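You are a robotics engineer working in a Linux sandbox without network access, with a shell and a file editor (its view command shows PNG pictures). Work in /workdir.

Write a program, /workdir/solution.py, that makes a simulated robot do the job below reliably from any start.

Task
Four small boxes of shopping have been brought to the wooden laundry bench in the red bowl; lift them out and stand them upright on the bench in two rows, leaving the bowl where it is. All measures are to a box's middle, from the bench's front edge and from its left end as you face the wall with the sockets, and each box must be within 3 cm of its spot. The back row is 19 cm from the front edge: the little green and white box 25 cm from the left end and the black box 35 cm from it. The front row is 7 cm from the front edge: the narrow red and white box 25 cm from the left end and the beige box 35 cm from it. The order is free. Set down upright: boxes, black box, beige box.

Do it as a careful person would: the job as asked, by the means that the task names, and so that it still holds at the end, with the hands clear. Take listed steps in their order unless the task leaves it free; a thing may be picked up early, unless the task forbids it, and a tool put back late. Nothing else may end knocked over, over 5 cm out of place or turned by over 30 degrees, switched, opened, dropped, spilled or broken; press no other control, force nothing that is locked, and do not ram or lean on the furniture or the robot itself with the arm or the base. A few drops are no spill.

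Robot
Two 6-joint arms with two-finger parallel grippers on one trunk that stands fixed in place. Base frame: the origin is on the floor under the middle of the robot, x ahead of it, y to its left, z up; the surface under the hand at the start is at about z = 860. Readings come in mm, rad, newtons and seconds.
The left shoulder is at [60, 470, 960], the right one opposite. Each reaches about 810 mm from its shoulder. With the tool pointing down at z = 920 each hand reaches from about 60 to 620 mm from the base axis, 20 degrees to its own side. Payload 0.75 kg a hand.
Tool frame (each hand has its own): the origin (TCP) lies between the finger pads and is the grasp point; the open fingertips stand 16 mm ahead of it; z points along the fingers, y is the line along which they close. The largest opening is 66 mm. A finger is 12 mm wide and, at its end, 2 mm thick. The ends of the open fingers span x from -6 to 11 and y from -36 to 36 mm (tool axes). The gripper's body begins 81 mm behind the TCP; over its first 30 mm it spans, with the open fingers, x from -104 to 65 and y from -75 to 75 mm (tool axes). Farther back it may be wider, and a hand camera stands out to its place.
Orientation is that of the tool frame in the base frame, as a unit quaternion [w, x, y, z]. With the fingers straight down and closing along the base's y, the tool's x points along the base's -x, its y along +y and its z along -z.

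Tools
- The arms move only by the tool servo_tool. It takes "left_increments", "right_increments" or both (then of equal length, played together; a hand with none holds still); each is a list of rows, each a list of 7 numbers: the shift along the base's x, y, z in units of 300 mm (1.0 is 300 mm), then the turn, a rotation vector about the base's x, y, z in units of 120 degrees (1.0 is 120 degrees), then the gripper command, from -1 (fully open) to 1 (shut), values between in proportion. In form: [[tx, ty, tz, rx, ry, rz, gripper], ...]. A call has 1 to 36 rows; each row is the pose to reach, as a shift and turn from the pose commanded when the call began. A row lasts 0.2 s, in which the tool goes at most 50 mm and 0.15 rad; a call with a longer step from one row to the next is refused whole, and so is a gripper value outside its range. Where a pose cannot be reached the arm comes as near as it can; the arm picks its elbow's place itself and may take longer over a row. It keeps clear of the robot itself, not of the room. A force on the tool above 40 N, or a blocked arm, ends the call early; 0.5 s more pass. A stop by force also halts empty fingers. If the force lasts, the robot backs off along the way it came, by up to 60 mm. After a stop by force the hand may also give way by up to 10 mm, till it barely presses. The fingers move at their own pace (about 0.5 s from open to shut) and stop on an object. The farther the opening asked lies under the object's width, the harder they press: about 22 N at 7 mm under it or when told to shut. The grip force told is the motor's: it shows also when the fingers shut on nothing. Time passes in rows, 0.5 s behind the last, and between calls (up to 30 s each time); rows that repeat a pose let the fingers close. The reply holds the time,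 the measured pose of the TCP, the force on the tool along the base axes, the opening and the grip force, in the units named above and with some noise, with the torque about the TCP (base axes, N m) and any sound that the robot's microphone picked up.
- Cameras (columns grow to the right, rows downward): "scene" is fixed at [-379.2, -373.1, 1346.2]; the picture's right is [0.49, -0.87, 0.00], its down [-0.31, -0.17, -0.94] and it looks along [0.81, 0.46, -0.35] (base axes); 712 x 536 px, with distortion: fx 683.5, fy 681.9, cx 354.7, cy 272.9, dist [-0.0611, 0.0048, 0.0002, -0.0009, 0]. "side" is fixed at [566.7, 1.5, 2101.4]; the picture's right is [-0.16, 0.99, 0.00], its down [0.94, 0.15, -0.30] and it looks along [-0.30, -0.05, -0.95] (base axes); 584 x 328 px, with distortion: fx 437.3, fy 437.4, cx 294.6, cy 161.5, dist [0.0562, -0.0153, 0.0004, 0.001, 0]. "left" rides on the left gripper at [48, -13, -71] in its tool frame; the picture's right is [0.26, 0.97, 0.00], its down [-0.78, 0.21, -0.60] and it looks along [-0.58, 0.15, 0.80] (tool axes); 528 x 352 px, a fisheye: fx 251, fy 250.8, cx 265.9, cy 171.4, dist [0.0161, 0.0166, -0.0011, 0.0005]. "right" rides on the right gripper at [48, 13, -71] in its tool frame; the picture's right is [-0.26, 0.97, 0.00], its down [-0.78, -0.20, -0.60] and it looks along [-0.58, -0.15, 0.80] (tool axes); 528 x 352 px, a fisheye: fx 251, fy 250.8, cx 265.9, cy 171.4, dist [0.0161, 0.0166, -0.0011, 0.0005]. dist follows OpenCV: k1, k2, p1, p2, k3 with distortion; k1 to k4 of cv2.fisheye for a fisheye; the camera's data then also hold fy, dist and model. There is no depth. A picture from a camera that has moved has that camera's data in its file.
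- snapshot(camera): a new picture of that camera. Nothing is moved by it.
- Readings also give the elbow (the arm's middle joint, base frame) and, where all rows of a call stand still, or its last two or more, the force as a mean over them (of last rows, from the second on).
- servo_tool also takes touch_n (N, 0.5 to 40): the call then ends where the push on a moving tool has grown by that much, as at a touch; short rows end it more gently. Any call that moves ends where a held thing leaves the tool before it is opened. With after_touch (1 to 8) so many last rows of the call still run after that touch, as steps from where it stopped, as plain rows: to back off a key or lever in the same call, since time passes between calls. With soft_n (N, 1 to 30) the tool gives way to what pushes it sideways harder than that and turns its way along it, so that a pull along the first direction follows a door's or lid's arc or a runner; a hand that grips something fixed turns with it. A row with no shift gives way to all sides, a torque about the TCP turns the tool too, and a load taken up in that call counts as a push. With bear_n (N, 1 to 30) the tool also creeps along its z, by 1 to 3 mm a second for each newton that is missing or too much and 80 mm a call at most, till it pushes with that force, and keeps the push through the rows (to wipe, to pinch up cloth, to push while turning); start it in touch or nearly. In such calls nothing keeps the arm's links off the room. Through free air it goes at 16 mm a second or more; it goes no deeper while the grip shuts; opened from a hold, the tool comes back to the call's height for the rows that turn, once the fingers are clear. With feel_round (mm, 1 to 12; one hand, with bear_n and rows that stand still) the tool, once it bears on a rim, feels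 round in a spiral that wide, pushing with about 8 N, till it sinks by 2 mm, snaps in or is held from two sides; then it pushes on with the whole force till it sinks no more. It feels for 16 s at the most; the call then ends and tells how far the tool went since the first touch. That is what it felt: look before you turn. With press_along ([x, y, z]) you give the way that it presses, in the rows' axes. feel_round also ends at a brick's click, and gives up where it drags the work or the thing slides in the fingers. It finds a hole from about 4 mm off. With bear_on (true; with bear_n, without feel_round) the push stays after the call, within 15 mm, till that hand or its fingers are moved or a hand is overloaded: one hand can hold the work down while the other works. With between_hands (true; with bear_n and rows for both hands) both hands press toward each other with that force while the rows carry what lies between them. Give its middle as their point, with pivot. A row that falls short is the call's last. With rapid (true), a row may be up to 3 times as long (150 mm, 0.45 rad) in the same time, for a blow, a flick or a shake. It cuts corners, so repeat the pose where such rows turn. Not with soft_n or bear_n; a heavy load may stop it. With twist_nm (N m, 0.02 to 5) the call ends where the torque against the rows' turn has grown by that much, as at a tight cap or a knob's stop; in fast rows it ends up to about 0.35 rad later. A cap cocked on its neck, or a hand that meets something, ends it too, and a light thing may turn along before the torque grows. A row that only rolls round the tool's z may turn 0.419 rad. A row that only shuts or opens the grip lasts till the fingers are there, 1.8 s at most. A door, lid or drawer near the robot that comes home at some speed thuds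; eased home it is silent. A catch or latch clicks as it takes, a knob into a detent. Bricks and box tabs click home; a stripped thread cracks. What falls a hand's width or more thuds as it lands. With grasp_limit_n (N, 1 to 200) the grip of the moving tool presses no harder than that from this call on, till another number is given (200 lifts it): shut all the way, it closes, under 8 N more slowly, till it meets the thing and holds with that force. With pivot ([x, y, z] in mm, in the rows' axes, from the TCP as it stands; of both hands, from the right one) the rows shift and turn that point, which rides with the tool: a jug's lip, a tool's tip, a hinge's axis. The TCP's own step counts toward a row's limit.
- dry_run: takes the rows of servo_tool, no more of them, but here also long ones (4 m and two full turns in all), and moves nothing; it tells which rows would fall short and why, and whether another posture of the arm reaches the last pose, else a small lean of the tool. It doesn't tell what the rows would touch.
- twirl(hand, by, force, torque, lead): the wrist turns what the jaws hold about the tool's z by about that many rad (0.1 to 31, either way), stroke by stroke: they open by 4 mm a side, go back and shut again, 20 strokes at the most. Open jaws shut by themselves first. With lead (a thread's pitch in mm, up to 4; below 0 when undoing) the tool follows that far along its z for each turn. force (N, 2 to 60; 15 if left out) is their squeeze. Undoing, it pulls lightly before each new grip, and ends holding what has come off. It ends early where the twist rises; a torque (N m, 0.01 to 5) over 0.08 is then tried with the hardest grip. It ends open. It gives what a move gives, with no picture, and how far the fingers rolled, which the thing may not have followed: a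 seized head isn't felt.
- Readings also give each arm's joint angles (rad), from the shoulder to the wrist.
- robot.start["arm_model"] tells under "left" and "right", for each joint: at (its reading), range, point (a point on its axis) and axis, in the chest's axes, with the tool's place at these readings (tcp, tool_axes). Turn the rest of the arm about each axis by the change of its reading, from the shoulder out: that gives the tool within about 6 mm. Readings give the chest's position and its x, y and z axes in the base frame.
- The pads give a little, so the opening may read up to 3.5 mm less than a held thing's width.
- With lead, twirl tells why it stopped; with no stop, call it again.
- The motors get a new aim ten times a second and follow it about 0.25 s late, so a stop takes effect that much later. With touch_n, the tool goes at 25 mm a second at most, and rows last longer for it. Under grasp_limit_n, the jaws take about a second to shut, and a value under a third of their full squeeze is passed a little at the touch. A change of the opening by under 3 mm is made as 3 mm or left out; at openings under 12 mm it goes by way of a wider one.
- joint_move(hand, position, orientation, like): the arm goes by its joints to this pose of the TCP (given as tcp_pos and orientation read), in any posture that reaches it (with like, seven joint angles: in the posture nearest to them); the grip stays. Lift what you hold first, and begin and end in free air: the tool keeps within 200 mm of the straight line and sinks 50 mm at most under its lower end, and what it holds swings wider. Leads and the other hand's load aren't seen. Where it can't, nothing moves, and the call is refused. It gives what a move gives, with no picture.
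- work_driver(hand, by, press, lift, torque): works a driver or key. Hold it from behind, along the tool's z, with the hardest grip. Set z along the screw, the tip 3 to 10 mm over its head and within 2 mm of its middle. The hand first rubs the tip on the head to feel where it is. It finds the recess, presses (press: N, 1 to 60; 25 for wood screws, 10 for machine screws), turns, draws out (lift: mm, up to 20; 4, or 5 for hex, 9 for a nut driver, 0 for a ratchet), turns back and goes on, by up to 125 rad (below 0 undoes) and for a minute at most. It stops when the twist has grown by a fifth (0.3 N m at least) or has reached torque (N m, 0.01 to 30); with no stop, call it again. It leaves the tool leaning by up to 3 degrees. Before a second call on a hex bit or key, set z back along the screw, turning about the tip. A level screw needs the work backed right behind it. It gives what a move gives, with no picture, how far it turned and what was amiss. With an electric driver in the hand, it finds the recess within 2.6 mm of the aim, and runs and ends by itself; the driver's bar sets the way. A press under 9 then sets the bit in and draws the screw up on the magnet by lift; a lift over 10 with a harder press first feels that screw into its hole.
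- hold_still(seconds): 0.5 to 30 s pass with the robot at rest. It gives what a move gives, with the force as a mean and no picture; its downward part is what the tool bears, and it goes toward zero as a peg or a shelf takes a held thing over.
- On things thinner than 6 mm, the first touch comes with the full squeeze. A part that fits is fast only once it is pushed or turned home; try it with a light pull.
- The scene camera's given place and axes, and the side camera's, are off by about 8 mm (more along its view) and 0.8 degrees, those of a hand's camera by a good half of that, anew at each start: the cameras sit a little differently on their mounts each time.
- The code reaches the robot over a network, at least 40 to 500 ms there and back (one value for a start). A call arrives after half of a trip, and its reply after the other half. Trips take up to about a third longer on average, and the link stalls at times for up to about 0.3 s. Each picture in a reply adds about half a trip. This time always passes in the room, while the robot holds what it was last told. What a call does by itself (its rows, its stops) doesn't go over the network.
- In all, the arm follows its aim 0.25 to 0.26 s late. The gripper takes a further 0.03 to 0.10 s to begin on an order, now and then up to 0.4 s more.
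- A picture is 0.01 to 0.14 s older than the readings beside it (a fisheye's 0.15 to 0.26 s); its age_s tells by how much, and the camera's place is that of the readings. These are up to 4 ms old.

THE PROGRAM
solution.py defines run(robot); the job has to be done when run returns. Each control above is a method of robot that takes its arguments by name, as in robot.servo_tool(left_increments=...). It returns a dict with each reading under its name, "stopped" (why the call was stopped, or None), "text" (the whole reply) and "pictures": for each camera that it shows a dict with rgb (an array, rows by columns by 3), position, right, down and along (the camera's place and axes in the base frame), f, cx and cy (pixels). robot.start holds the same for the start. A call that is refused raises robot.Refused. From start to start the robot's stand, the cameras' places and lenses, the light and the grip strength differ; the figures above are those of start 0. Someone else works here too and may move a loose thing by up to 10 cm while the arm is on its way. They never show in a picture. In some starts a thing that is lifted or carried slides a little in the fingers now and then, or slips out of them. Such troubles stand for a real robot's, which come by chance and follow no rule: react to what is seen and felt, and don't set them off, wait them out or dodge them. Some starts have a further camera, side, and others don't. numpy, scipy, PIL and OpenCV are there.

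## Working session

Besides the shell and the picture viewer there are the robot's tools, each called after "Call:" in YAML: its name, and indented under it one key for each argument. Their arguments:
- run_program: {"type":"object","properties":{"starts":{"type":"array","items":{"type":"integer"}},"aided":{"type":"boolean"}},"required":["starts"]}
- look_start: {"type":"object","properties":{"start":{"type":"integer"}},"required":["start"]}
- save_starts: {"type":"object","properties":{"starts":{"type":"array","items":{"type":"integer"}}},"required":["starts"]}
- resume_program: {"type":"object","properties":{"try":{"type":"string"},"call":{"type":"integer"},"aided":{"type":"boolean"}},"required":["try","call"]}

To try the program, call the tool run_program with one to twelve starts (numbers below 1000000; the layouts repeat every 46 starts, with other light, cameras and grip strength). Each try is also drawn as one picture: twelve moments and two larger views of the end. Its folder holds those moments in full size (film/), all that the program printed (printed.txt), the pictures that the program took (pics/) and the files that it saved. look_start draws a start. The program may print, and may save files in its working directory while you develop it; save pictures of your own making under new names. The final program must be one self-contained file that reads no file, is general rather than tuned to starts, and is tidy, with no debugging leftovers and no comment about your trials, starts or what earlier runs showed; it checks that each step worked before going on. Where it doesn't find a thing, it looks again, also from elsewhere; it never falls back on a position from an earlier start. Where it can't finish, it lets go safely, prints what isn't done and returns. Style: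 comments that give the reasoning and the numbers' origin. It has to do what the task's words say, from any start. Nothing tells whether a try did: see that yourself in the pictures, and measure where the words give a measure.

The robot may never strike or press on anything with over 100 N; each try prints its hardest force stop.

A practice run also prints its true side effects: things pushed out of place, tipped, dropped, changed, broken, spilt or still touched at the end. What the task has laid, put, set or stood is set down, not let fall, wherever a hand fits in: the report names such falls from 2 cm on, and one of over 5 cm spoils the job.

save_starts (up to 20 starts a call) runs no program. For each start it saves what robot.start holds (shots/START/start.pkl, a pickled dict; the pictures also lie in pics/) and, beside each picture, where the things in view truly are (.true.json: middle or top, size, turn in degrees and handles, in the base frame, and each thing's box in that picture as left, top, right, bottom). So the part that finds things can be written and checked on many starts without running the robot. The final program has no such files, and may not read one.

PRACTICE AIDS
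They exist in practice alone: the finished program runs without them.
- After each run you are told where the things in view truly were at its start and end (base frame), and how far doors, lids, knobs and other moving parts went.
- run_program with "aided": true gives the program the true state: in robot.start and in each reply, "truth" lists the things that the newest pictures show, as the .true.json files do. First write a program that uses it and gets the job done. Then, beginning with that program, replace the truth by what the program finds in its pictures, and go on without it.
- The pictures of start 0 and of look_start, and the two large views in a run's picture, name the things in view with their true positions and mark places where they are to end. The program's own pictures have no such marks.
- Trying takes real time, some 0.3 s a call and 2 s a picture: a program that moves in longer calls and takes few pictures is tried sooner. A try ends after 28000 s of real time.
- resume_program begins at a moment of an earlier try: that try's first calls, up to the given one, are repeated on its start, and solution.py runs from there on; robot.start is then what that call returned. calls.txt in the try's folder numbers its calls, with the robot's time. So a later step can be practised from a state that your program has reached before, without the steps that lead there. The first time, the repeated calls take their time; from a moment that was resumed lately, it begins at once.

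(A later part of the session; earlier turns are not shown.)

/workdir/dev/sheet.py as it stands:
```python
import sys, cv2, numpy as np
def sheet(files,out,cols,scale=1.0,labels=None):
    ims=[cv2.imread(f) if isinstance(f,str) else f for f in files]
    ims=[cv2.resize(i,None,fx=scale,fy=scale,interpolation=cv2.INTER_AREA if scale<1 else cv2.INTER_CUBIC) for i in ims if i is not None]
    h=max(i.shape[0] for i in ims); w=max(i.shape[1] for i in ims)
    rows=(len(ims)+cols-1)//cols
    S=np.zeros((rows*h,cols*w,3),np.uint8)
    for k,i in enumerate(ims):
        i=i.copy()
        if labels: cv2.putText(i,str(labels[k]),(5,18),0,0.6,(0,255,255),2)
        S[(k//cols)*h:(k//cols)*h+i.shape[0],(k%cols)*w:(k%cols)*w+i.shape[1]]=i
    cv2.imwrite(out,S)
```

```bash
cd /workdir; cat src/c_plan.py src/d_picture.py src/e_shapes.py
```

```text
# ---------------------------------------------------------------- planning

AMPLE_ROOM = 22.0        # more clearance than this is no better: the arm's errors are smaller
LEAST_ROOM = 6.0         # no move is made with less
TRAVEL_Z = RIM_Z + 55    # the TCP's height for an empty hand, well over the rim
BACK_OFF = 75.0          # a hand comes and goes along its fingers over this length


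class Transfer:
    """One arm takes a box by one grip and stands it at one place."""

    def __init__(self, linkage, grip, opening, place, merit):
        self.linkage, self.opening, self.place, self.merit = linkage, opening, place, merit
        self.grip = grip             # the tool's pose in the box's frame


def grips_for(box, frame):
    """Ways to pinch a box that rests at frame: (tool in the box's frame, opening, penalty)."""
    top = frame[:3, 3] + [0, 0, box.height(frame) / 2]
    for axis in (0, 1):
        if box.size[axis] > OPEN - 12 or abs(frame[2, axis]) > 0.5:
            continue
        heading = np.arctan2(frame[1, axis], frame[0, axis])
        for yaw, lean, depth in itertools.product(
                (heading - np.pi / 2, heading + np.pi / 2), range(-15, 50, 5), (12, 22)):
            tool = pose(top - [0, 0, depth], hand_axes(yaw, np.radians(lean)))
            # Deep grips hold best; a slight lean shows the camera two faces; a narrow
            # side leaves more play between the open fingers.
            penalty = (22 - depth) * 0.3 + abs(lean - 15) * 0.1 + box.size[axis] * 0.12
            yield inverse(frame) @ tool, min(OPEN, box.size[axis] + 26), penalty


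def way_out(linkage, tool):
    """The path of an open hand from a box up to the travelling height."""
    clear = backed(tool, BACK_OFF)
    top = raised(clear, max(TRAVEL_Z - clear[2, 3], 0))
    return linkage.drawn_in(between([tool, clear, top]))


def way_across(world, linkage, box, grip, start, place):
    """The lowest clear path that carries a box from start to place, and its clearance."""
    balls, best = box.balls(), (None, -np.inf)
    for lift in (30, 60, 100, 125, 145, 175):
        level = BENCH_Z + lift + max(box.height(start), box.height(place)) / 2
        frames = between([start, raised(start, max(level - start[2, 3], 0)),
                          raised(place, level - place[2, 3]), place])
        tools = linkage.drawn_in(frames @ grip)
        if not linkage.reaches(tools).all():
            continue
        frames = tools @ inverse(grip)
        load = (world.room(carry(frames, balls[:, :3]), box, floor=False) - balls[:, 3]).min(axis=1)
        # A box may start out close to a neighbour or the bowl's wall; while it goes
        # straight up it only has to come no closer.
        rising = np.linalg.norm(frames[:, :2, 3] - start[:2, 3], axis=1) < 3
        load[rising & (load > min(load[0], 2) - 3)] = AMPLE_ROOM
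        kept, box.frame = box.frame, None
        room = min(load.min(), linkage.room(world, tools, box.size[0]).min())
        box.frame = kept
        if room > best[1] + 1:
            best = tools, room
        if room >= AMPLE_ROOM:
            break
    return best


def standing_room(world, linkage, box, frames, grips, opening):
    """Clearance of a hand that has the box at each frame; -inf out of reach."""
    tools = frames @ grips
    room = np.full(len(tools), -np.inf)
    usable = linkage.reaches(raised(tools, 25)) & linkage.reaches(tools) & (tools[:, 2, 2] < -0.5)
    if usable.any():
        # A nearly straight arm is less sure of its place: count that as lost room.
        slack = linkage.reach - np.linalg.norm(linkage.stretch(tools[usable]), axis=1)
        room[usable] = np.minimum(linkage.room(world, tools[usable], opening, box), 10 + slack / 2)
    return room


def transfer_options(world, linkage, box, start, places):
    """Transfers from start to any of places that fit at both ends, the best first."""
    options = []
    for grip, opening, penalty in grips_for(box, start):
        taking = standing_room(world, linkage, box, start[None], grip, opening)[0]
        if taking < LEAST_ROOM:
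            continue
        setting = standing_room(world, linkage, box, places, grip, opening)
        spin = np.linalg.norm(turn_of(places[:, :3, :3] @ start[:3, :3].T), axis=1)
        merit = np.minimum(min(taking, AMPLE_ROOM), setting) - penalty - 2 * spin
        options += [Transfer(linkage, grip, opening, places[k], merit[k])
                    for k in np.flatnonzero(setting >= LEAST_ROOM)]
    return sorted(options, key=lambda option: -option.merit)


def whole_room(world, box, start, transfer):
    """The least clearance of a transfer: coming, carrying and going."""
    linkage, kept = transfer.linkage, box.frame
    rooms = [way_across(world, linkage, box, transfer.grip, start, transfer.place)[1]]
    for box.frame in (start, transfer.place):
        path = way_out(linkage, box.frame @ transfer.grip)
        fits = linkage.reaches(path).all()
        rooms.append(linkage.room(world, path, transfer.opening, box).min() if fits else -np.inf)
    box.frame = kept
    return min(min(rooms), AMPLE_ROOM)


def plan_direct(world, linkages, box, start):
    """The best single transfer from start to the box's spot, and its clearance."""
    spots = np.array([world.spot(box), world.spot(box, half_turn=True)])
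    options = [option for linkage in linkages
               for option in transfer_options(world, linkage, box, start, spots)[:4]]
    rated = [(option, whole_room(world, box, start, option)) for option in options]
    return max(rated, key=lambda pair: pair[1] + pair[0].merit, default=(None, -np.inf))


def relay_places(world, linkages, box):
    """Free upright places on the bench that both arms may reach."""
    grid = np.array(list(itertools.product(range(55, 240, 15), range(-800, -60, 15),
                                           np.radians(range(-90, 90, 15)))))
    places = world.bench @ pose(np.c_[grid[:, :2], np.full(len(grid), box.size[2] / 2)],
                                yawed(grid[:, 2]))
    for linkage in linkages:
        span = np.linalg.norm(places[:, :2, 3] - linkage.shoulder[:2], axis=1)
        places = places[span < linkage.reach + linkage.hand / 2]
    places = places[world.bowl_offset(places[:, :3, 3]) > 100]
    balls = box.balls()
    gaps = world.room(carry(places, balls[:, :3]), box, floor=False) - balls[:, 3]
    return places[gaps.min(axis=1) > AMPLE_ROOM]


def plan_relay(world, linkages, box):
    """The best transfer to a place from which the box can go on to its spot."""
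    places = relay_places(world, linkages, box)
    best = None, -np.inf
    for linkage in linkages:
        tried = []
        for option in transfer_options(world, linkage, box, box.frame, places):
            if sum(np.linalg.norm(option.place[:2, 3] - other) < 20 for other in tried) >= 2:
                continue
            tried.append(option.place[:2, 3])
            room = whole_room(world, box, box.frame, option)
            if room > best[1] + 1:
                kept, box.frame = box.frame, option.place
                room = min(room, plan_direct(world, linkages, box, option.place)[1])
                box.frame = kept
            if room > best[1] + 1:
                best = option, room
            if best[1] > AMPLE_ROOM - 1 or len(tried) >= 12:
                break
    return best


def plan(world, linkages, box):
    """The next transfer for a box, and its clearance; (None, -inf) if there is none."""
    direct = plan_direct(world, linkages, box, box.frame)
    if direct[1] >= AMPLE_ROOM - 6:
        return direct
    relay = plan_relay(world, linkages, box)
    # A second grip is worth its own risk only for clearly more room.
    return relay if relay[1] > direct[1] + 4 else direct


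# ---------------------------------------------------------------- pictures

class Outline:
    """Sample points on a thing's edges, with the edges' directions, in its own frame.

    faces holds, for each point, the outward normals of the two faces that meet there.
    """

    def __init__(self, edges, spacing):
        points, tangents, faces, number = [], [], [], []
        for k, (a, b, *normals) in enumerate(edges):
            a, b = np.asarray(a, float), np.asarray(b, float)
            length = np.linalg.norm(b - a)
            count = max(round(length / spacing), 2)
            points += [a + (b - a) * (i + 0.5) / count for i in range(count)]
            tangents += [(b - a) / length] * count
            faces += [normals or np.zeros((2, 3))] * count
            number += [k] * count
        self.points, self.tangents = np.array(points), np.array(tangents)
        self.faces, self.edge = np.array(faces, float), np.array(number)

    def facing(self, frames):
        """Which points lie on edges turned to the camera; frames are in the camera's frame."""
        eye = inverse(frames)[..., None, :3, 3]
        return np.einsum("...ni,nki->...nk", eye - self.points, self.faces).max(axis=-1) >= 0


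def box_outline(size, spacing):
    edges = []
    for axis, one, two in itertools.product(range(3), (-1, 1), (-1, 1)):
        along, first, second = np.roll(np.eye(3), -axis, axis=0) * [[1], [one], [two]]
        edges.append(((first + second - along) * size / 2, (first + second + along) * size / 2,
                      first, second))
    return Outline(edges, spacing)


def sample(image, pixels):
    """The image's values at pixels (..., 2), interpolated; zero outside it."""
    flat = pixels.reshape(-1, 2).astype(np.float32)
    grid = np.resize(flat, (len(flat) // 1024 + 1, 1024, 2))
    values = cv2.remap(image, grid, None, cv2.INTER_LINEAR).reshape(-1, *image.shape[2:])
    return values[:len(flat)].reshape(pixels.shape[:-1] + image.shape[2:])


class Picture:
    """A hand camera's picture, prepared for fitting outlines to it."""

    def __init__(self, data):
        self.focal = np.array([data["f"], data["fy"]])
        self.centre = np.array([data["cx"], data["cy"]])
        self.bend = np.r_[data["dist"][::-1], 1]
        self.read_pose = pose(data["position"], Rotation.from_matrix(
            np.c_[data["right"], data["down"], data["along"]]).as_matrix())
        self.rgb = cv2.GaussianBlur(data["rgb"].astype(np.float32), (0, 0), 0.7)
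        # In logarithms a step in colour counts alike in light and in shade; the added
        # 20 keeps the grain of the darkest parts from counting as edges.
        self.log = np.log(self.rgb + 20)
        self.gradients = {}
        # The fisheye's image circle cuts off the corners.
        self.free = np.zeros(self.rgb.shape[:2], np.float32)
        cv2.circle(self.free[2:-2, 2:-2], tuple(int(c) - 2 for c in self.centre),
                   int(0.52 * self.rgb.shape[1]), 1, -1)

    def project(self, points):
        """Pixels of points given in the camera's frame (OpenCV's fisheye model)."""
        off_axis = np.maximum(np.hypot(points[..., 0], points[..., 1]), 1e-6)
        angle = np.minimum(np.arctan2(off_axis, points[..., 2]), 1.6)
        scale = angle * np.polyval(self.bend, angle ** 2) / off_axis
        return self.centre + self.focal * points[..., :2] * scale[..., None]

    def trace(self, frames, outline):
        """The outline's pixels and the unit normals of its edges there."""
        pixels = self.project(carry(frames, outline.points))
        step = self.project(carry(frames, outline.points + outline.tangents)) - pixels
        length = np.linalg.norm(step, axis=-1, keepdims=True)
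        return pixels, step[..., ::-1] * [1, -1] / np.maximum(length, 1e-6)

    def strength(self, pixels, normals, blur):
        """From 0 to 1: how plainly an edge with that normal runs through each pixel."""
        if blur not in self.gradients:
            smooth = cv2.GaussianBlur(self.log, (0, 0), blur)
            dy, dx = (g * 2.5 * (blur + 0.5) for g in np.gradient(smooth, axis=(0, 1)))
            self.gradients[blur] = np.dstack([(dx * dx).sum(2), (dx * dy).sum(2), (dy * dy).sum(2)])
        xx, xy, yy = np.moveaxis(sample(self.gradients[blur], pixels), -1, 0)
        nx, ny = normals[..., 0], normals[..., 1]
        across = np.maximum(xx * nx * nx + 2 * xy * nx * ny + yy * ny * ny, 0)
        # What changes along the edge as well is print or grain, and is taken off.
        step = np.maximum(np.sqrt(across) - 1.5 * np.sqrt(np.maximum(xx + yy - across, 0)), 0)
        return step / (step + 0.2)           # a step by a fifth counts half

    def edge_offsets(self, pixels, normals, edge, span):
        """For each pixel, how far along its normal the nearest plain edge lies, and how plain."""
        shifts = np.arange(-span, span + 0.1, 0.25)
        probes = pixels[:, None] + shifts[:, None] * normals[:, None]
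        profile = self.strength(probes, normals[:, None], 0.7)
        # Neighbours on one edge are pooled, which leaves long straight edges standing.
        index = np.arange(len(edge))
        pool = (edge[:, None] == edge) & (np.abs(index[:, None] - index) <= 1)
        profile = pool @ profile / pool.sum(axis=1, keepdims=True)
        best = np.argmax(profile * (1 - 0.25 * (shifts / span) ** 2), axis=1)
        inner = np.clip(best, 1, len(shifts) - 2)
        peaked = profile[index, best] >= np.maximum(profile[index, inner - 1],
                                                    profile[index, inner + 1]) - 0.02
        return shifts[best], profile[index, best] * peaked * (best == inner)


def anneal(score, spread, blurs=(4, 4, 2, 2, 1, 1), count=200):
    """The parameters, within about spread of zero, at which score(parameters, blur) is best.

    Trials are drawn round the best so far, ever closer, while the picture sharpens.
    """
    draw = np.random.default_rng(0)
    best, cover = np.zeros(len(spread)), np.diag(np.square(spread))
    for blur in blurs:
        trials = draw.multivariate_normal(best, cover, count)
        trials[0] = best
        ranked = trials[np.argsort(-score(trials, blur))[:count // 10]]
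        best = ranked[0]
        cover = 0.15 * cover + 0.85 * (ranked - best).T @ (ranked - best) / len(ranked)
    return best


def nudged(twists):
    """Poses from shifts (mm) and rotation vectors, six numbers each."""
    return pose(twists[..., :3], turn(twists[..., 3:]))


# ---------------------------------------------------------------- what things look like

# Corners of a finger (tool frame; y counts outward from the pad's face), triangulated
# from the hand cameras: the two of the tip, the inner one of the root, the outer edge's end.
TIP_NEAR, TIP_FAR = np.array([7.6, 0.2, 16.8]), np.array([-1.5, 0, 15.6])
ROOT, OUTER = np.array([-26, 6.6, -52]), np.array([19.2, 28, -42])
KNUCKLE = [[25, 4, -40], [26, 27, -40], [19, 6, -75], [19, 30, -75], [-22, 10, -72], [-22, 30, -72]]


def on_fingers(points, opening):
    """The given points of a finger, on the one finger and on the other."""
    return [(np.asarray(points) + [0, opening / 2, 0]) * [1, sign, 1] for sign in (1, -1)]


def finger_outline(opening):
    lines = [[TIP_NEAR, TIP_FAR], [TIP_FAR, TIP_FAR + 0.8 * (ROOT - TIP_FAR)],
             [TIP_NEAR + [0, 1, 0], TIP_NEAR + 0.6 * (OUTER - TIP_NEAR)]]
    return Outline(np.concatenate(on_fingers(lines, opening)), 2.5)


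def mask_fingers(picture, tool, opening):
    """Strike the fingers from the picture's free part; tool is in the camera's frame."""
    blade, root = [TIP_NEAR, TIP_FAR, ROOT, OUTER, [19, 5, -42]], [ROOT, *KNUCKLE]
    covered = np.zeros(picture.free.shape, np.uint8)
    part = np.linspace(0, 1, 6)[:, None]
    for corners in on_fingers(blade, opening) + on_fingers(root, opening):
        # Straight edges bend in a fisheye, so each is followed point by point.
        points = np.vstack([a + part * (b - a) for a, b in itertools.combinations(corners, 2)])
        pixels = picture.project(carry(tool, points)).round().astype(np.int32)
        cv2.fillConvexPoly(covered, cv2.convexHull(pixels), 1)
    picture.free[cv2.dilate(covered, np.ones((7, 7))) > 0] = 0


def bench_outline():
    """The front edge as far as the bowl, and the left end as far as the oddments."""
    return Outline([((0, -y, 0), (0, -y - 90, 0)) for y in range(0, 360, 90)]
                   + [((x, 0, 0), (x + 90, 0, 0)) for x in range(0, 360, 90)], 12)


def rim_outline(eye):
    """The outer contour of the bowl's rolled rim, seen from eye (in the bowl's frame)."""
    ring = []
    for quarter, corner in enumerate([(1, 1), (-1, 1), (-1, -1), (1, -1)]):
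        for angle in np.linspace(0, np.pi / 2, 7) + quarter * np.pi / 2:
            outward = np.array([np.cos(angle), np.sin(angle), 0])
            middle = np.r_[BOWL_CORE * corner, RIM_Z - BENCH_Z - RIM_ROLL] + RIM_OUT * outward
            # The sight line grazes the roll where the roll's normal is square to it.
            sight = middle - eye
            normal = np.array([0, 0, sight @ outward]) - sight[2] * outward
            ring.append(middle + RIM_ROLL * normal / np.linalg.norm(normal))
    return Outline(zip(ring, ring[1:] + ring[:1]), 16)


RIM_OUT, RIM_ROLL = 77.0, 8.0


def in_sight(world, eye, points, without=None):
    """Which points neither the bowl's wall nor another box hides from eye."""
    seen = np.ones(points.shape[:-1], bool)
    rays = eye - points
    if world.bowl is not None and without != "bowl":
        # From the point up to the rim's height, a free ray stays on one side of the wall.
        climb = np.clip((RIM_Z - points[..., 2]) / np.maximum(rays[..., 2], 1), 0, 1)
        probes = points + np.multiply.outer([0, 0.35, 0.7, 1], climb[..., None] * rays)
        wall = np.interp(probes[..., 2], BOWL_WALL[:2, 1], BOWL_WALL[:2, 0])
        side = world.bowl_offset(probes) - wall
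        seen &= (side.max(axis=0) < 0) | ((side.min(axis=0) > 0) & (side[-1] > 20))
    for box in world.boxes.values():
        if box.name != without and box.frame is not None:
            start = carry(inverse(box.frame), points)
            along = rays @ box.frame[:3, :3] + 1e-9
            hits = np.array([(sign * (box.size / 2 + 3) - start) / along for sign in (-1, 1)])
            entry, leave = hits.min(axis=0).max(axis=-1), hits.max(axis=0).min(axis=-1)
            seen &= (entry > leave) | (leave < 0) | (entry > 1)
    return seen
```

```bash
cd /workdir; cat dev/aided1.py dev/logger.py dev/lg.py dev/load.py dev/fingerfit.py dev/truecam.py dev/errfit.py
```

```text
NAMES={'black':'black dye box','red':'laces box','green':'floss box','beige':'plasters box'}
def tool_of(r,side):
    w,x,y,z=r[side+'_orientation']
    return pose(r[side+'_tcp_pos'],Rotation.from_quat([x,y,z,w]).as_matrix())
def viewpoint(target,distance,yaw,slant):
    axes=hand_axes(yaw,slant-np.radians(18))
    sight=np.array([-np.sin(np.radians(18)),0,np.cos(np.radians(18))])
    return pose(np.asarray(target)-axes@(np.array([48,0,-71])+distance*sight),axes)
class Arm:
    def __init__(s,robot,side):
        s.robot,s.side=robot,side; s.linkage=Linkage(side,robot.start); s.reading=robot.start
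        s.command=tool_of(robot.start,side); s.opening=OPEN
    def follow(s,path,hold=2,**opt):
        path=list(path)+[path[-1]]*hold
        for k in range(0,len(path),36):
            part=np.array(path[k:k+36])
            rows=np.c_[(part[:,:3,3]-s.command[:3,3])/300,turn_of(part[:,:3,:3]@s.command[:3,:3].T)/np.radians(120),np.full(len(part),1-2*s.opening/OPEN)]
            s.reading=s.robot.servo_tool(**{s.side+'_increments':rows.tolist()},**opt)
            s.command=part[-1]
            if s.reading['stopped'] or 'out of reach' in s.reading['text']:
                print('STOP',s.side,s.reading['stopped'],part[-1][:3,3]); s.command=tool_of(s.reading,s.side); return False
        return True
    def go(s,*frames,step=20,**opt):
        return s.follow(s.linkage.drawn_in(between([s.command,*frames],step,0.1))[1:],**opt)
    def err(s,T):
        M=tool_of(s.reading,s.side)
        return T[:3,3]-M[:3,3],turn_of(T[:3,:3]@M[:3,:3].T)
    def trim(s,T,n=3):
        for k in range(n+1):
            e,w=s.err(T); NOTE('trim',k=k,e=e,w=np.degrees(w),side=s.side)
            if k==n or (np.linalg.norm(e)<1.5 and np.linalg.norm(w)<0.02): break
            s.go(pose(s.command[:3,3]+e,turn(w)@s.command[:3,:3]))
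    def step(s,T):
        e,w=s.err(T); s.go(pose(s.command[:3,3]+e,turn(w)@s.command[:3,:3]),step=10)
        e,w=s.err(T); NOTE('step',e=e@T[:3,:3],w=np.degrees(w),side=s.side)
    def snap(s,tag):
        NOTE('snap',what=tag,side=s.side); return s.robot.snapshot(camera=s.side)
    def travel(s,T):
        up=lambda F: raised(F,max(TRAVEL_Z-F[2,3],0))
        s.go(up(s.command),up(T),T,step=30)
def run(robot):
    arms={h:Arm(robot,h) for h in('left','right')}; L=[a.linkage for a in arms.values()]
    w=World()
    def take(r):
        for t in r['truth']:
            for n,m in NAMES.items():
                if t['name']==m: w.boxes[n].frame=pose(t['centre'],yawed(np.radians(t['yaw']+90)))
            if t['name']=='washing up bowl':
                w.bowl=pose(t['centre'][:2]+[860]); w.bench=pose((210,t['centre'][1]+580,860))
    take(robot.start)
    l,r=arms['left'],arms['right']; c=w.bench[:3,3]; b=w.bowl[:3,3]
    rad=np.radians
    for T in (viewpoint((280,220,860),340,0,rad(5)),viewpoint(c+[30,-220,0],250,rad(-90),0),viewpoint(c+[150,-20,0],250,0,0),viewpoint(c+[20,-30,0],280,rad(-45),rad(10))):
        l.travel(T); l.snap('bench')
    park={'left':pose(c+[90,-20,230],hand_axes(0,0)),'right':viewpoint(b+[0,0,100],240,rad(60),rad(18))}
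    l.travel(park['left'])
    for T in (viewpoint((350,-200,960),290,0,rad(12)),viewpoint(b+[0,30,100],250,rad(45),rad(15)),viewpoint(b+[0,30,100],240,rad(90),rad(20))):
        r.travel(T); take(r.snap('bowl'))
    for n in ('black','red','green','beige'):
        box=w.boxes[n]
        for leg in range(3):
            tr,room=plan(w,L,box)
            if tr is None: print('no plan',n); break
            a=arms[tr.linkage.side]; o=arms['left' if a is r else 'right']
            if np.linalg.norm(o.command[:3,3]-park[o.side][:3,3])>1: o.travel(park[o.side])
            NOTE('transfer',box=n,side=a.side,room=room)
            G=box.frame@tr.grip; a.opening=tr.opening
            a.travel(backed(G,BACK_OFF)); take(a.snap('hover '+n))
            G=box.frame@tr.grip
            a.step(backed(G,60)); a.step(backed(G,45)); take(a.snap('near '+n))
            a.step(backed(G,20)); a.step(G); a.snap('around '+n)
            a.opening=0; a.follow([a.command],hold=6,grasp_limit_n=12)
            NOTE('grip',w=a.reading[a.side+'_width'],f=a.reading[a.side+'_grasp_force'])
            a.snap('gripped '+n)
            path,_=way_across(w,a.linkage,box,tr.grip,box.frame,tr.place)
            off=a.command[:3,3]-G[:3,3]
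            a.follow(path[1:4]); a.snap('lifted '+n)
            a.follow(path[4:-2]); P=tr.place@tr.grip; a.snap('over '+n); a.step(raised(P,12))
            for k in range(3):
                d=(10,8,8)[k]
                a.go(raised(a.command,-d),step=5)
                NOTE('down',dz=tool_of(a.reading,a.side)[2,3]-P[2,3],cz=a.command[2,3]-P[2,3],F=a.reading[a.side+'_wrist_force'])
            a.snap('down '+n)
            a.opening=tr.opening; a.follow([a.command],hold=4); 
            box.frame=tr.place
            a.go(backed(P,BACK_OFF),step=12); take(a.snap('after '+n))
            print(n,a.side,'placed',(box.frame[:3,3]-tr.place[:3,3]).round(),end='; ')
            a.follow(way_out(a.linkage,P)[6:])
            if np.linalg.norm(box.frame[:3,3]-w.spot(box)[:3,3])<20: break
    r.travel(park['right'])
    for T in (viewpoint(c+[130,-300,90],260,rad(-90),rad(15)),viewpoint(c+[130,-300,90],260,rad(-30),rad(15))):
        l.travel(T); l.snap('final')


# ---- development logging
import pickle as _pickle, traceback as _tb
_LOG=[]
def NOTE(tag,**k): _LOG.append(('note',tag,k))
def _slim(r):
    r=dict(r); r['pictures']={c:{**{k:v for k,v in p.items() if k!='rgb'},'png':cv2.imencode('.png',p['rgb'])[1]} for c,p in r.get('pictures',{}).items()}
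    return r
class _Rec:
    def __init__(s,robot): s._r=robot; s.start=robot.start; s.Refused=robot.Refused; _LOG.append(('start',{},_slim(robot.start)))
    def __getattr__(s,n):
        f=getattr(s._r,n)
        def g(**k):
            r=f(**k); _LOG.append((n,k,_slim(r))); return r
        return g
_run=run
def run(robot):
    try: _run(_Rec(robot))
    except Exception: print(_tb.format_exc())
    finally: _pickle.dump(_LOG,open('log.pkl','wb'))
import sys,pickle,numpy as np,cv2
sys.path.insert(0,'/workdir/dev')
from sheet import sheet
np.set_printoptions(precision=1,suppress=True,linewidth=220)
def read(run): return pickle.load(open(f'/workdir/runs/{run}/log.pkl','rb'))
def snaps(run):
    out=[];tag='';last=None;call=-1
    for e in read(run):
        if e[0]=='note':
            if e[1]=='snap': tag=e[2]['what']
            continue
        call+=1
        if e[0]=='snapshot':
            c=e[1]['camera']; p=dict(e[2]['pictures'][c]); p['rgb']=cv2.imdecode(p.pop('png'),1)
            out.append(dict(tag=tag,side=c,pic=p,reading=last,truth=e[2].get('truth'),call=call)); tag=''
        elif 'left_tcp_pos' in e[2]: last=e[2]
    return out
if __name__=='__main__':
    S=snaps(sys.argv[1]); a,b=int(sys.argv[2]),int(sys.argv[3]); sc=float(sys.argv[4]) if len(sys.argv)>4 else .7
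    sheet([s['pic']['rgb'][...,::-1] for s in S[a:b]],'/workdir/view/a.png',int(1900//(528*sc)),sc,[f"{a+k} {s['side'][0]} {s['tag']}" for k,s in enumerate(S[a:b])])
import glob,types,sys
def load(parts=None):
    m=types.ModuleType('sol')
    for f in sorted(glob.glob('/workdir/src/*.py')):
        if parts is None or f.split('/')[-1][0] in parts: exec(compile(open(f).read(),f,'exec'),m.__dict__)
    return m
import sys,pickle
sys.path.insert(0,'/workdir/dev')
from load import *
from lg import *
S=load('ad')
from scipy.optimize import least_squares
def tool_of(r,side):
    w,x,y,z=r[side+'_orientation']
    return S.pose(r[side+'_tcp_pos'],S.Rotation.from_quat([x,y,z,w]).as_matrix())
def outline(m,w):
    T1,T2,B,K=m.reshape(4,3); E=[]
    for s in(1,-1):
        f=lambda P:(P+[0,w/2,0])*[1,s,1]
        E+=[(f(T1),f(T2)),(f(T2),f(T2+(B-T2)*.8)),(f(T1+[0,1,0]),f(T1+(K-T1)*.6))]
    o=S.Outline(E,2.5); return o
m0=np.array([8,0,17, -.5,0,17, -26.6,7,-52, 19,25,-42.])
data=[]
for s in range(30):
    d=pickle.load(open(f'shots/{s}/start.pkl','rb'))
    for h in('left','right'):
        p=S.Picture(d['pictures'][h]); data.append([p,S.inverse(p.read_pose)@tool_of(d,h),[d[h+'_width']],None,h,s])
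m=m0.copy()
for it in range(3):
    meas=[]
    for D in data:
        p,F,(w,),t,h,s=D; o=outline(m,w)
        def sc(v,blur):
            px,n=p.trace(F@S.pose(v),o); return p.strength(px,n,blur).mean(-1)
        if t is None: t=S.anneal(sc,[4,4,4],(5,4,4,2,2,1,1)); D[3]=t
        px,n=p.trace(F@S.pose(t),o); off,q=p.edge_offsets(px,n,o.edge,4 if it==0 else 2.5)
        meas.append((px+off[:,None]*n,n,q,o))
    def pts(m,o,w):
        T1,T2,B,K=m.reshape(4,3); P=[]
        k=0
        for s in(1,-1):
            f=lambda P:(P+[0,w/2,0])*[1,s,1]
            for a,b in[(f(T1),f(T2)),(f(T2),f(T2+(B-T2)*.8)),(f(T1+[0,1,0]),f(T1+(K-T1)*.6))]:
                c=(o.edge==k).sum(); k+=1; P.append(a+(b-a)*((np.arange(c)+.5)/c)[:,None])
        return np.vstack(P)
    def r1(m,t,D,M): return ((D[0].project(S.carry(D[1]@S.pose(t),pts(m,M[3],D[2][0])))-M[0])*M[1]).sum(1)*M[2]
    def res(v):
        mm=v[:12]; T=v[12:].reshape(-1,3)
        return np.concatenate([r1(mm,t,D,M) for t,D,M in zip(T,data,meas)]+[T.mean(0)*50,(mm-m0)*[.02,1,.02,.02,1,.02,.02,.02,1,.02,.02,1]])
    n1=[len(M[2]) for M in meas]; sp=np.zeros((sum(n1)+15,12+3*len(data)),bool); sp[:,:12]=1; sp[-15:]=1
    for k in range(len(data)): sp[sum(n1[:k]):sum(n1[:k+1]),12+3*k:15+3*k]=1
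    v=least_squares(res,np.r_[m,np.ravel([D[3] for D in data])],loss='soft_l1',f_scale=.5,max_nfev=6).x
    m=v[:12]
    for D,t in zip(data,v[12:].reshape(-1,3)): D[3]=t
    print(m.reshape(4,3).tolist().__repr__()[:0],m.round(1),np.sqrt(np.mean(res(v)**2)),v[12:].reshape(-1,3).std(0),np.abs(v[12:]).max())
print(np.round([M[2].mean() for M in meas],2).tolist())
pickle.dump({(D[5],D[4]):D[3] for D in data},open('dev/mounts.pkl','wb'))
out=[]
for D in data[:16]:
    p,F,(w,),t,h,s=D; im=(255*(p.rgb[...,::-1]/255.)**.6).astype(np.uint8).copy()
    for x in p.trace(F@S.pose(t),outline(m,w))[0]: cv2.circle(im,(int(x[0]*16),int(x[1]*16)),12,(0,255,0),-1,cv2.LINE_AA,4)
    out.append(im[70:300,60:480])
sheet(out,'view/a.png',4,1.0)
import sys,pickle,os
sys.path.insert(0,'/workdir/dev')
from load import *
from lg import *
S=load('abde')
from scipy.optimize import least_squares
NAMES={'black':'black dye box','red':'laces box','green':'floss box','beige':'plasters box'}
def tool_of(r,side):
    w,x,y,z=r[side+'_orientation']
    return S.pose(r[side+'_tcp_pos'],S.Rotation.from_quat([x,y,z,w]).as_matrix())
mounts=pickle.load(open('dev/mounts.pkl','rb'))
def run(name,start,stop):
    w=S.World(); d=[0,100,50][start%3]; w.bench=S.pose((float(os.environ.get('FX',210)),float(os.environ.get('LY',330))+d,860)); w.bowl=S.pose((360,-250+d,860))
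    for n,(x,y) in dict(red=(315,-160),green=(405,-160),black=(405,-250),beige=(315,-250)).items():
        b=w.boxes[n]; b.frame=S.pose((x,y+d,864+b.size[2]/2))
    out=[];ims=[]
    for k,s in enumerate(snaps(name)[:stop]):
        for t in s['truth']:
            for n,m in NAMES.items():
                if t['name']==m: w.boxes[n].frame=S.pose(t['centre'],S.yawed(np.radians(t['yaw']+90)))
        if s['tag'].split(' ')[0] in('gripped','lifted','over','down'): continue
        h=s['side']; p=S.Picture(s['pic']); tool=tool_of(s['reading'],h)
        F=S.inverse(p.read_pose)@tool@S.pose(mounts[start,h]); S.mask_fingers(p,F,s['reading'][h+'_width'])
        cam=tool@S.inverse(F)
        def things(cam):
            eye=cam[:3,3]
            T=[('bench',w.bench,S.bench_outline()),('bowl',w.bowl,S.rim_outline(S.carry(S.inverse(w.bowl),eye[None])[0]))]+[(n,b.frame,S.box_outline(b.size,8)) for n,b in w.boxes.items()]
            P=[];Tg=[];E=[]
            for i,(n,f,o) in enumerate(T):
                W=S.carry(f,o.points); v=o.facing(S.inverse(cam)@f)&S.in_sight(w,eye,W,n)
                P.append(W[v]);Tg.append((o.tangents@f[:3,:3].T)[v]);E.append(o.edge[v]+100*i)
            o.points,o.tangents,o.edge=np.vstack(P),np.vstack(Tg),np.concatenate(E); return o
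        o=things(cam)
        def sc(v,blur):
            px,n=p.trace(S.inverse(cam@S.nudged(v)),o); return (p.strength(px,n,blur)*S.sample(p.free,px)).sum(-1)
        cam=cam@S.nudged(S.anneal(sc,[5,5,5,.03,.03,.03],(5,5,4,3,2,2,1,1),300))
        for span in(4,2.5):
            o=things(cam); px,n=p.trace(S.inverse(cam),o); off,q=p.edge_offsets(px,n,o.edge,span); q=q*(S.sample(p.free,px)>.99)*(q>.3)
            tgt=px+off[:,None]*n
            f=lambda v:np.r_[((p.project(S.carry(S.inverse(cam@S.nudged(v)),o.points))-tgt)*n).sum(1)*q,v*[.02,.02,.02,2,2,2]]
            r=least_squares(f,np.zeros(6),loss='soft_l1',f_scale=.5,x_scale=[1,1,1,.01,.01,.01]); cam=cam@S.nudged(r.x)
        info=r.jac.T@r.jac; sd=np.sqrt(np.diag(np.linalg.inv(info)))*1.5
        true=cam@F
        out.append(dict(k=k,side=h,tag=s['tag'],tool=tool,true=true,cam=cam,F=F,info=info,q=np.array(s['reading'][h+'_joint angles']),force=s['reading'][h+'_wrist_force'],n=(q>0).sum(),meas=(o.points,o.edge,tgt,n,q),lens=(p.focal,p.centre,p.bend)))
        if '-v' in sys.argv: print(k,h[0],s['tag'].ljust(13),'dp',true[:3,3]-tool[:3,3],'dw',np.degrees(S.turn_of(true[:3,:3]@tool[:3,:3].T)),'n',(q>0).sum(),'sd',sd[:3].max().round(1),np.degrees(sd[3:].max()).round(1))
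        im=(255*(p.rgb[...,::-1]/255.)**.7*(0.6+0.4*p.free[...,None])).astype(np.uint8).copy()
        for x,qq in zip(p.trace(S.inverse(cam),o)[0],q): cv2.circle(im,(int(x[0]*16),int(x[1]*16)),20,(0,255,0) if qq else (255,0,255),-1,cv2.LINE_AA,4)
        ims.append(im)
    pickle.dump(out,open(f'dev/true_{name}.pkl','wb'))
    sheet(ims[:16],'view/a.png',4,.9,[o['k'] for o in out])
if __name__=='__main__': run(sys.argv[1],int(sys.argv[2]),int(sys.argv[3]))
import sys,pickle
sys.path.insert(0,'/workdir/dev')
from load import *
from lg import *
S=load('abde')
I=[0,1,3,4,5,6]
for name in sys.argv[1:]:
  st=read(name)[0][2]
  for h in('left','right'):
    K=S.Linkage(h,st)
    D=[o for o in pickle.load(open(f'dev/true_{name}.pkl','rb')) if o['tag']!='bench' and o['side']==h and np.sqrt(np.diag(np.linalg.inv(o['info'])))[3:].max()<0.006]
    Js=[];ys=[];qs=[]
    for o in D:
        P,A=K.joint_lines(o['q']); p=o['tool'][:3,3]
        J=np.r_[np.cross(A,p-P).T,A.T][:,I]
        y=np.r_[o['true'][:3,3]-p,S.turn_of(o['true'][:3,:3]@o['tool'][:3,:3].T)]
        R=o['tool'][:3,:3]; Z=np.zeros((3,3))
        Js.append((J,np.block([[R,Z],[Z,R]]),np.eye(6))); ys.append(y); qs.append(np.linalg.solve(J,y))
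    W=np.array([1/1.5]*3+[1/.01]*3)
    print(name,h,len(D),'raw sd',np.std(ys,0)*[1,1,1,57,57,57],'as joints mean',np.degrees(np.mean(qs,0)),'sd',np.degrees(np.std(qs,0)))
    for lab,use,pri in(('joints',[0],[.03]*6),('joints+tool',[0,1],[.03]*6+[2]*3+[.02]*3),('j+tool+base',[0,1,2],[.03]*6+[2]*3+[.02]*3+[3]*3+[.01]*3),('tool+base',[1,2],[5]*3+[.05]*3+[8]*3+[.05]*3)):
        X=np.vstack([np.hstack([j[u] for u in use])*W[:,None] for j in Js]); Y=np.concatenate([y*W for y in ys]); pri=np.array(pri)
        c=np.linalg.solve(X.T@X+np.diag(1/pri**2),X.T@Y); r=(Y-X@c).reshape(-1,6)/W
        print('    ',lab.ljust(12),np.sqrt((r**2).mean(0))*[1,1,1,57,57,57],np.where(pri<1,np.degrees(c),c))
```

```bash
cd /workdir; python3 dev/lg.py 005_start2 0 20 0.5; ls view
```

```text
a.png
scenes.png
sides.png
```

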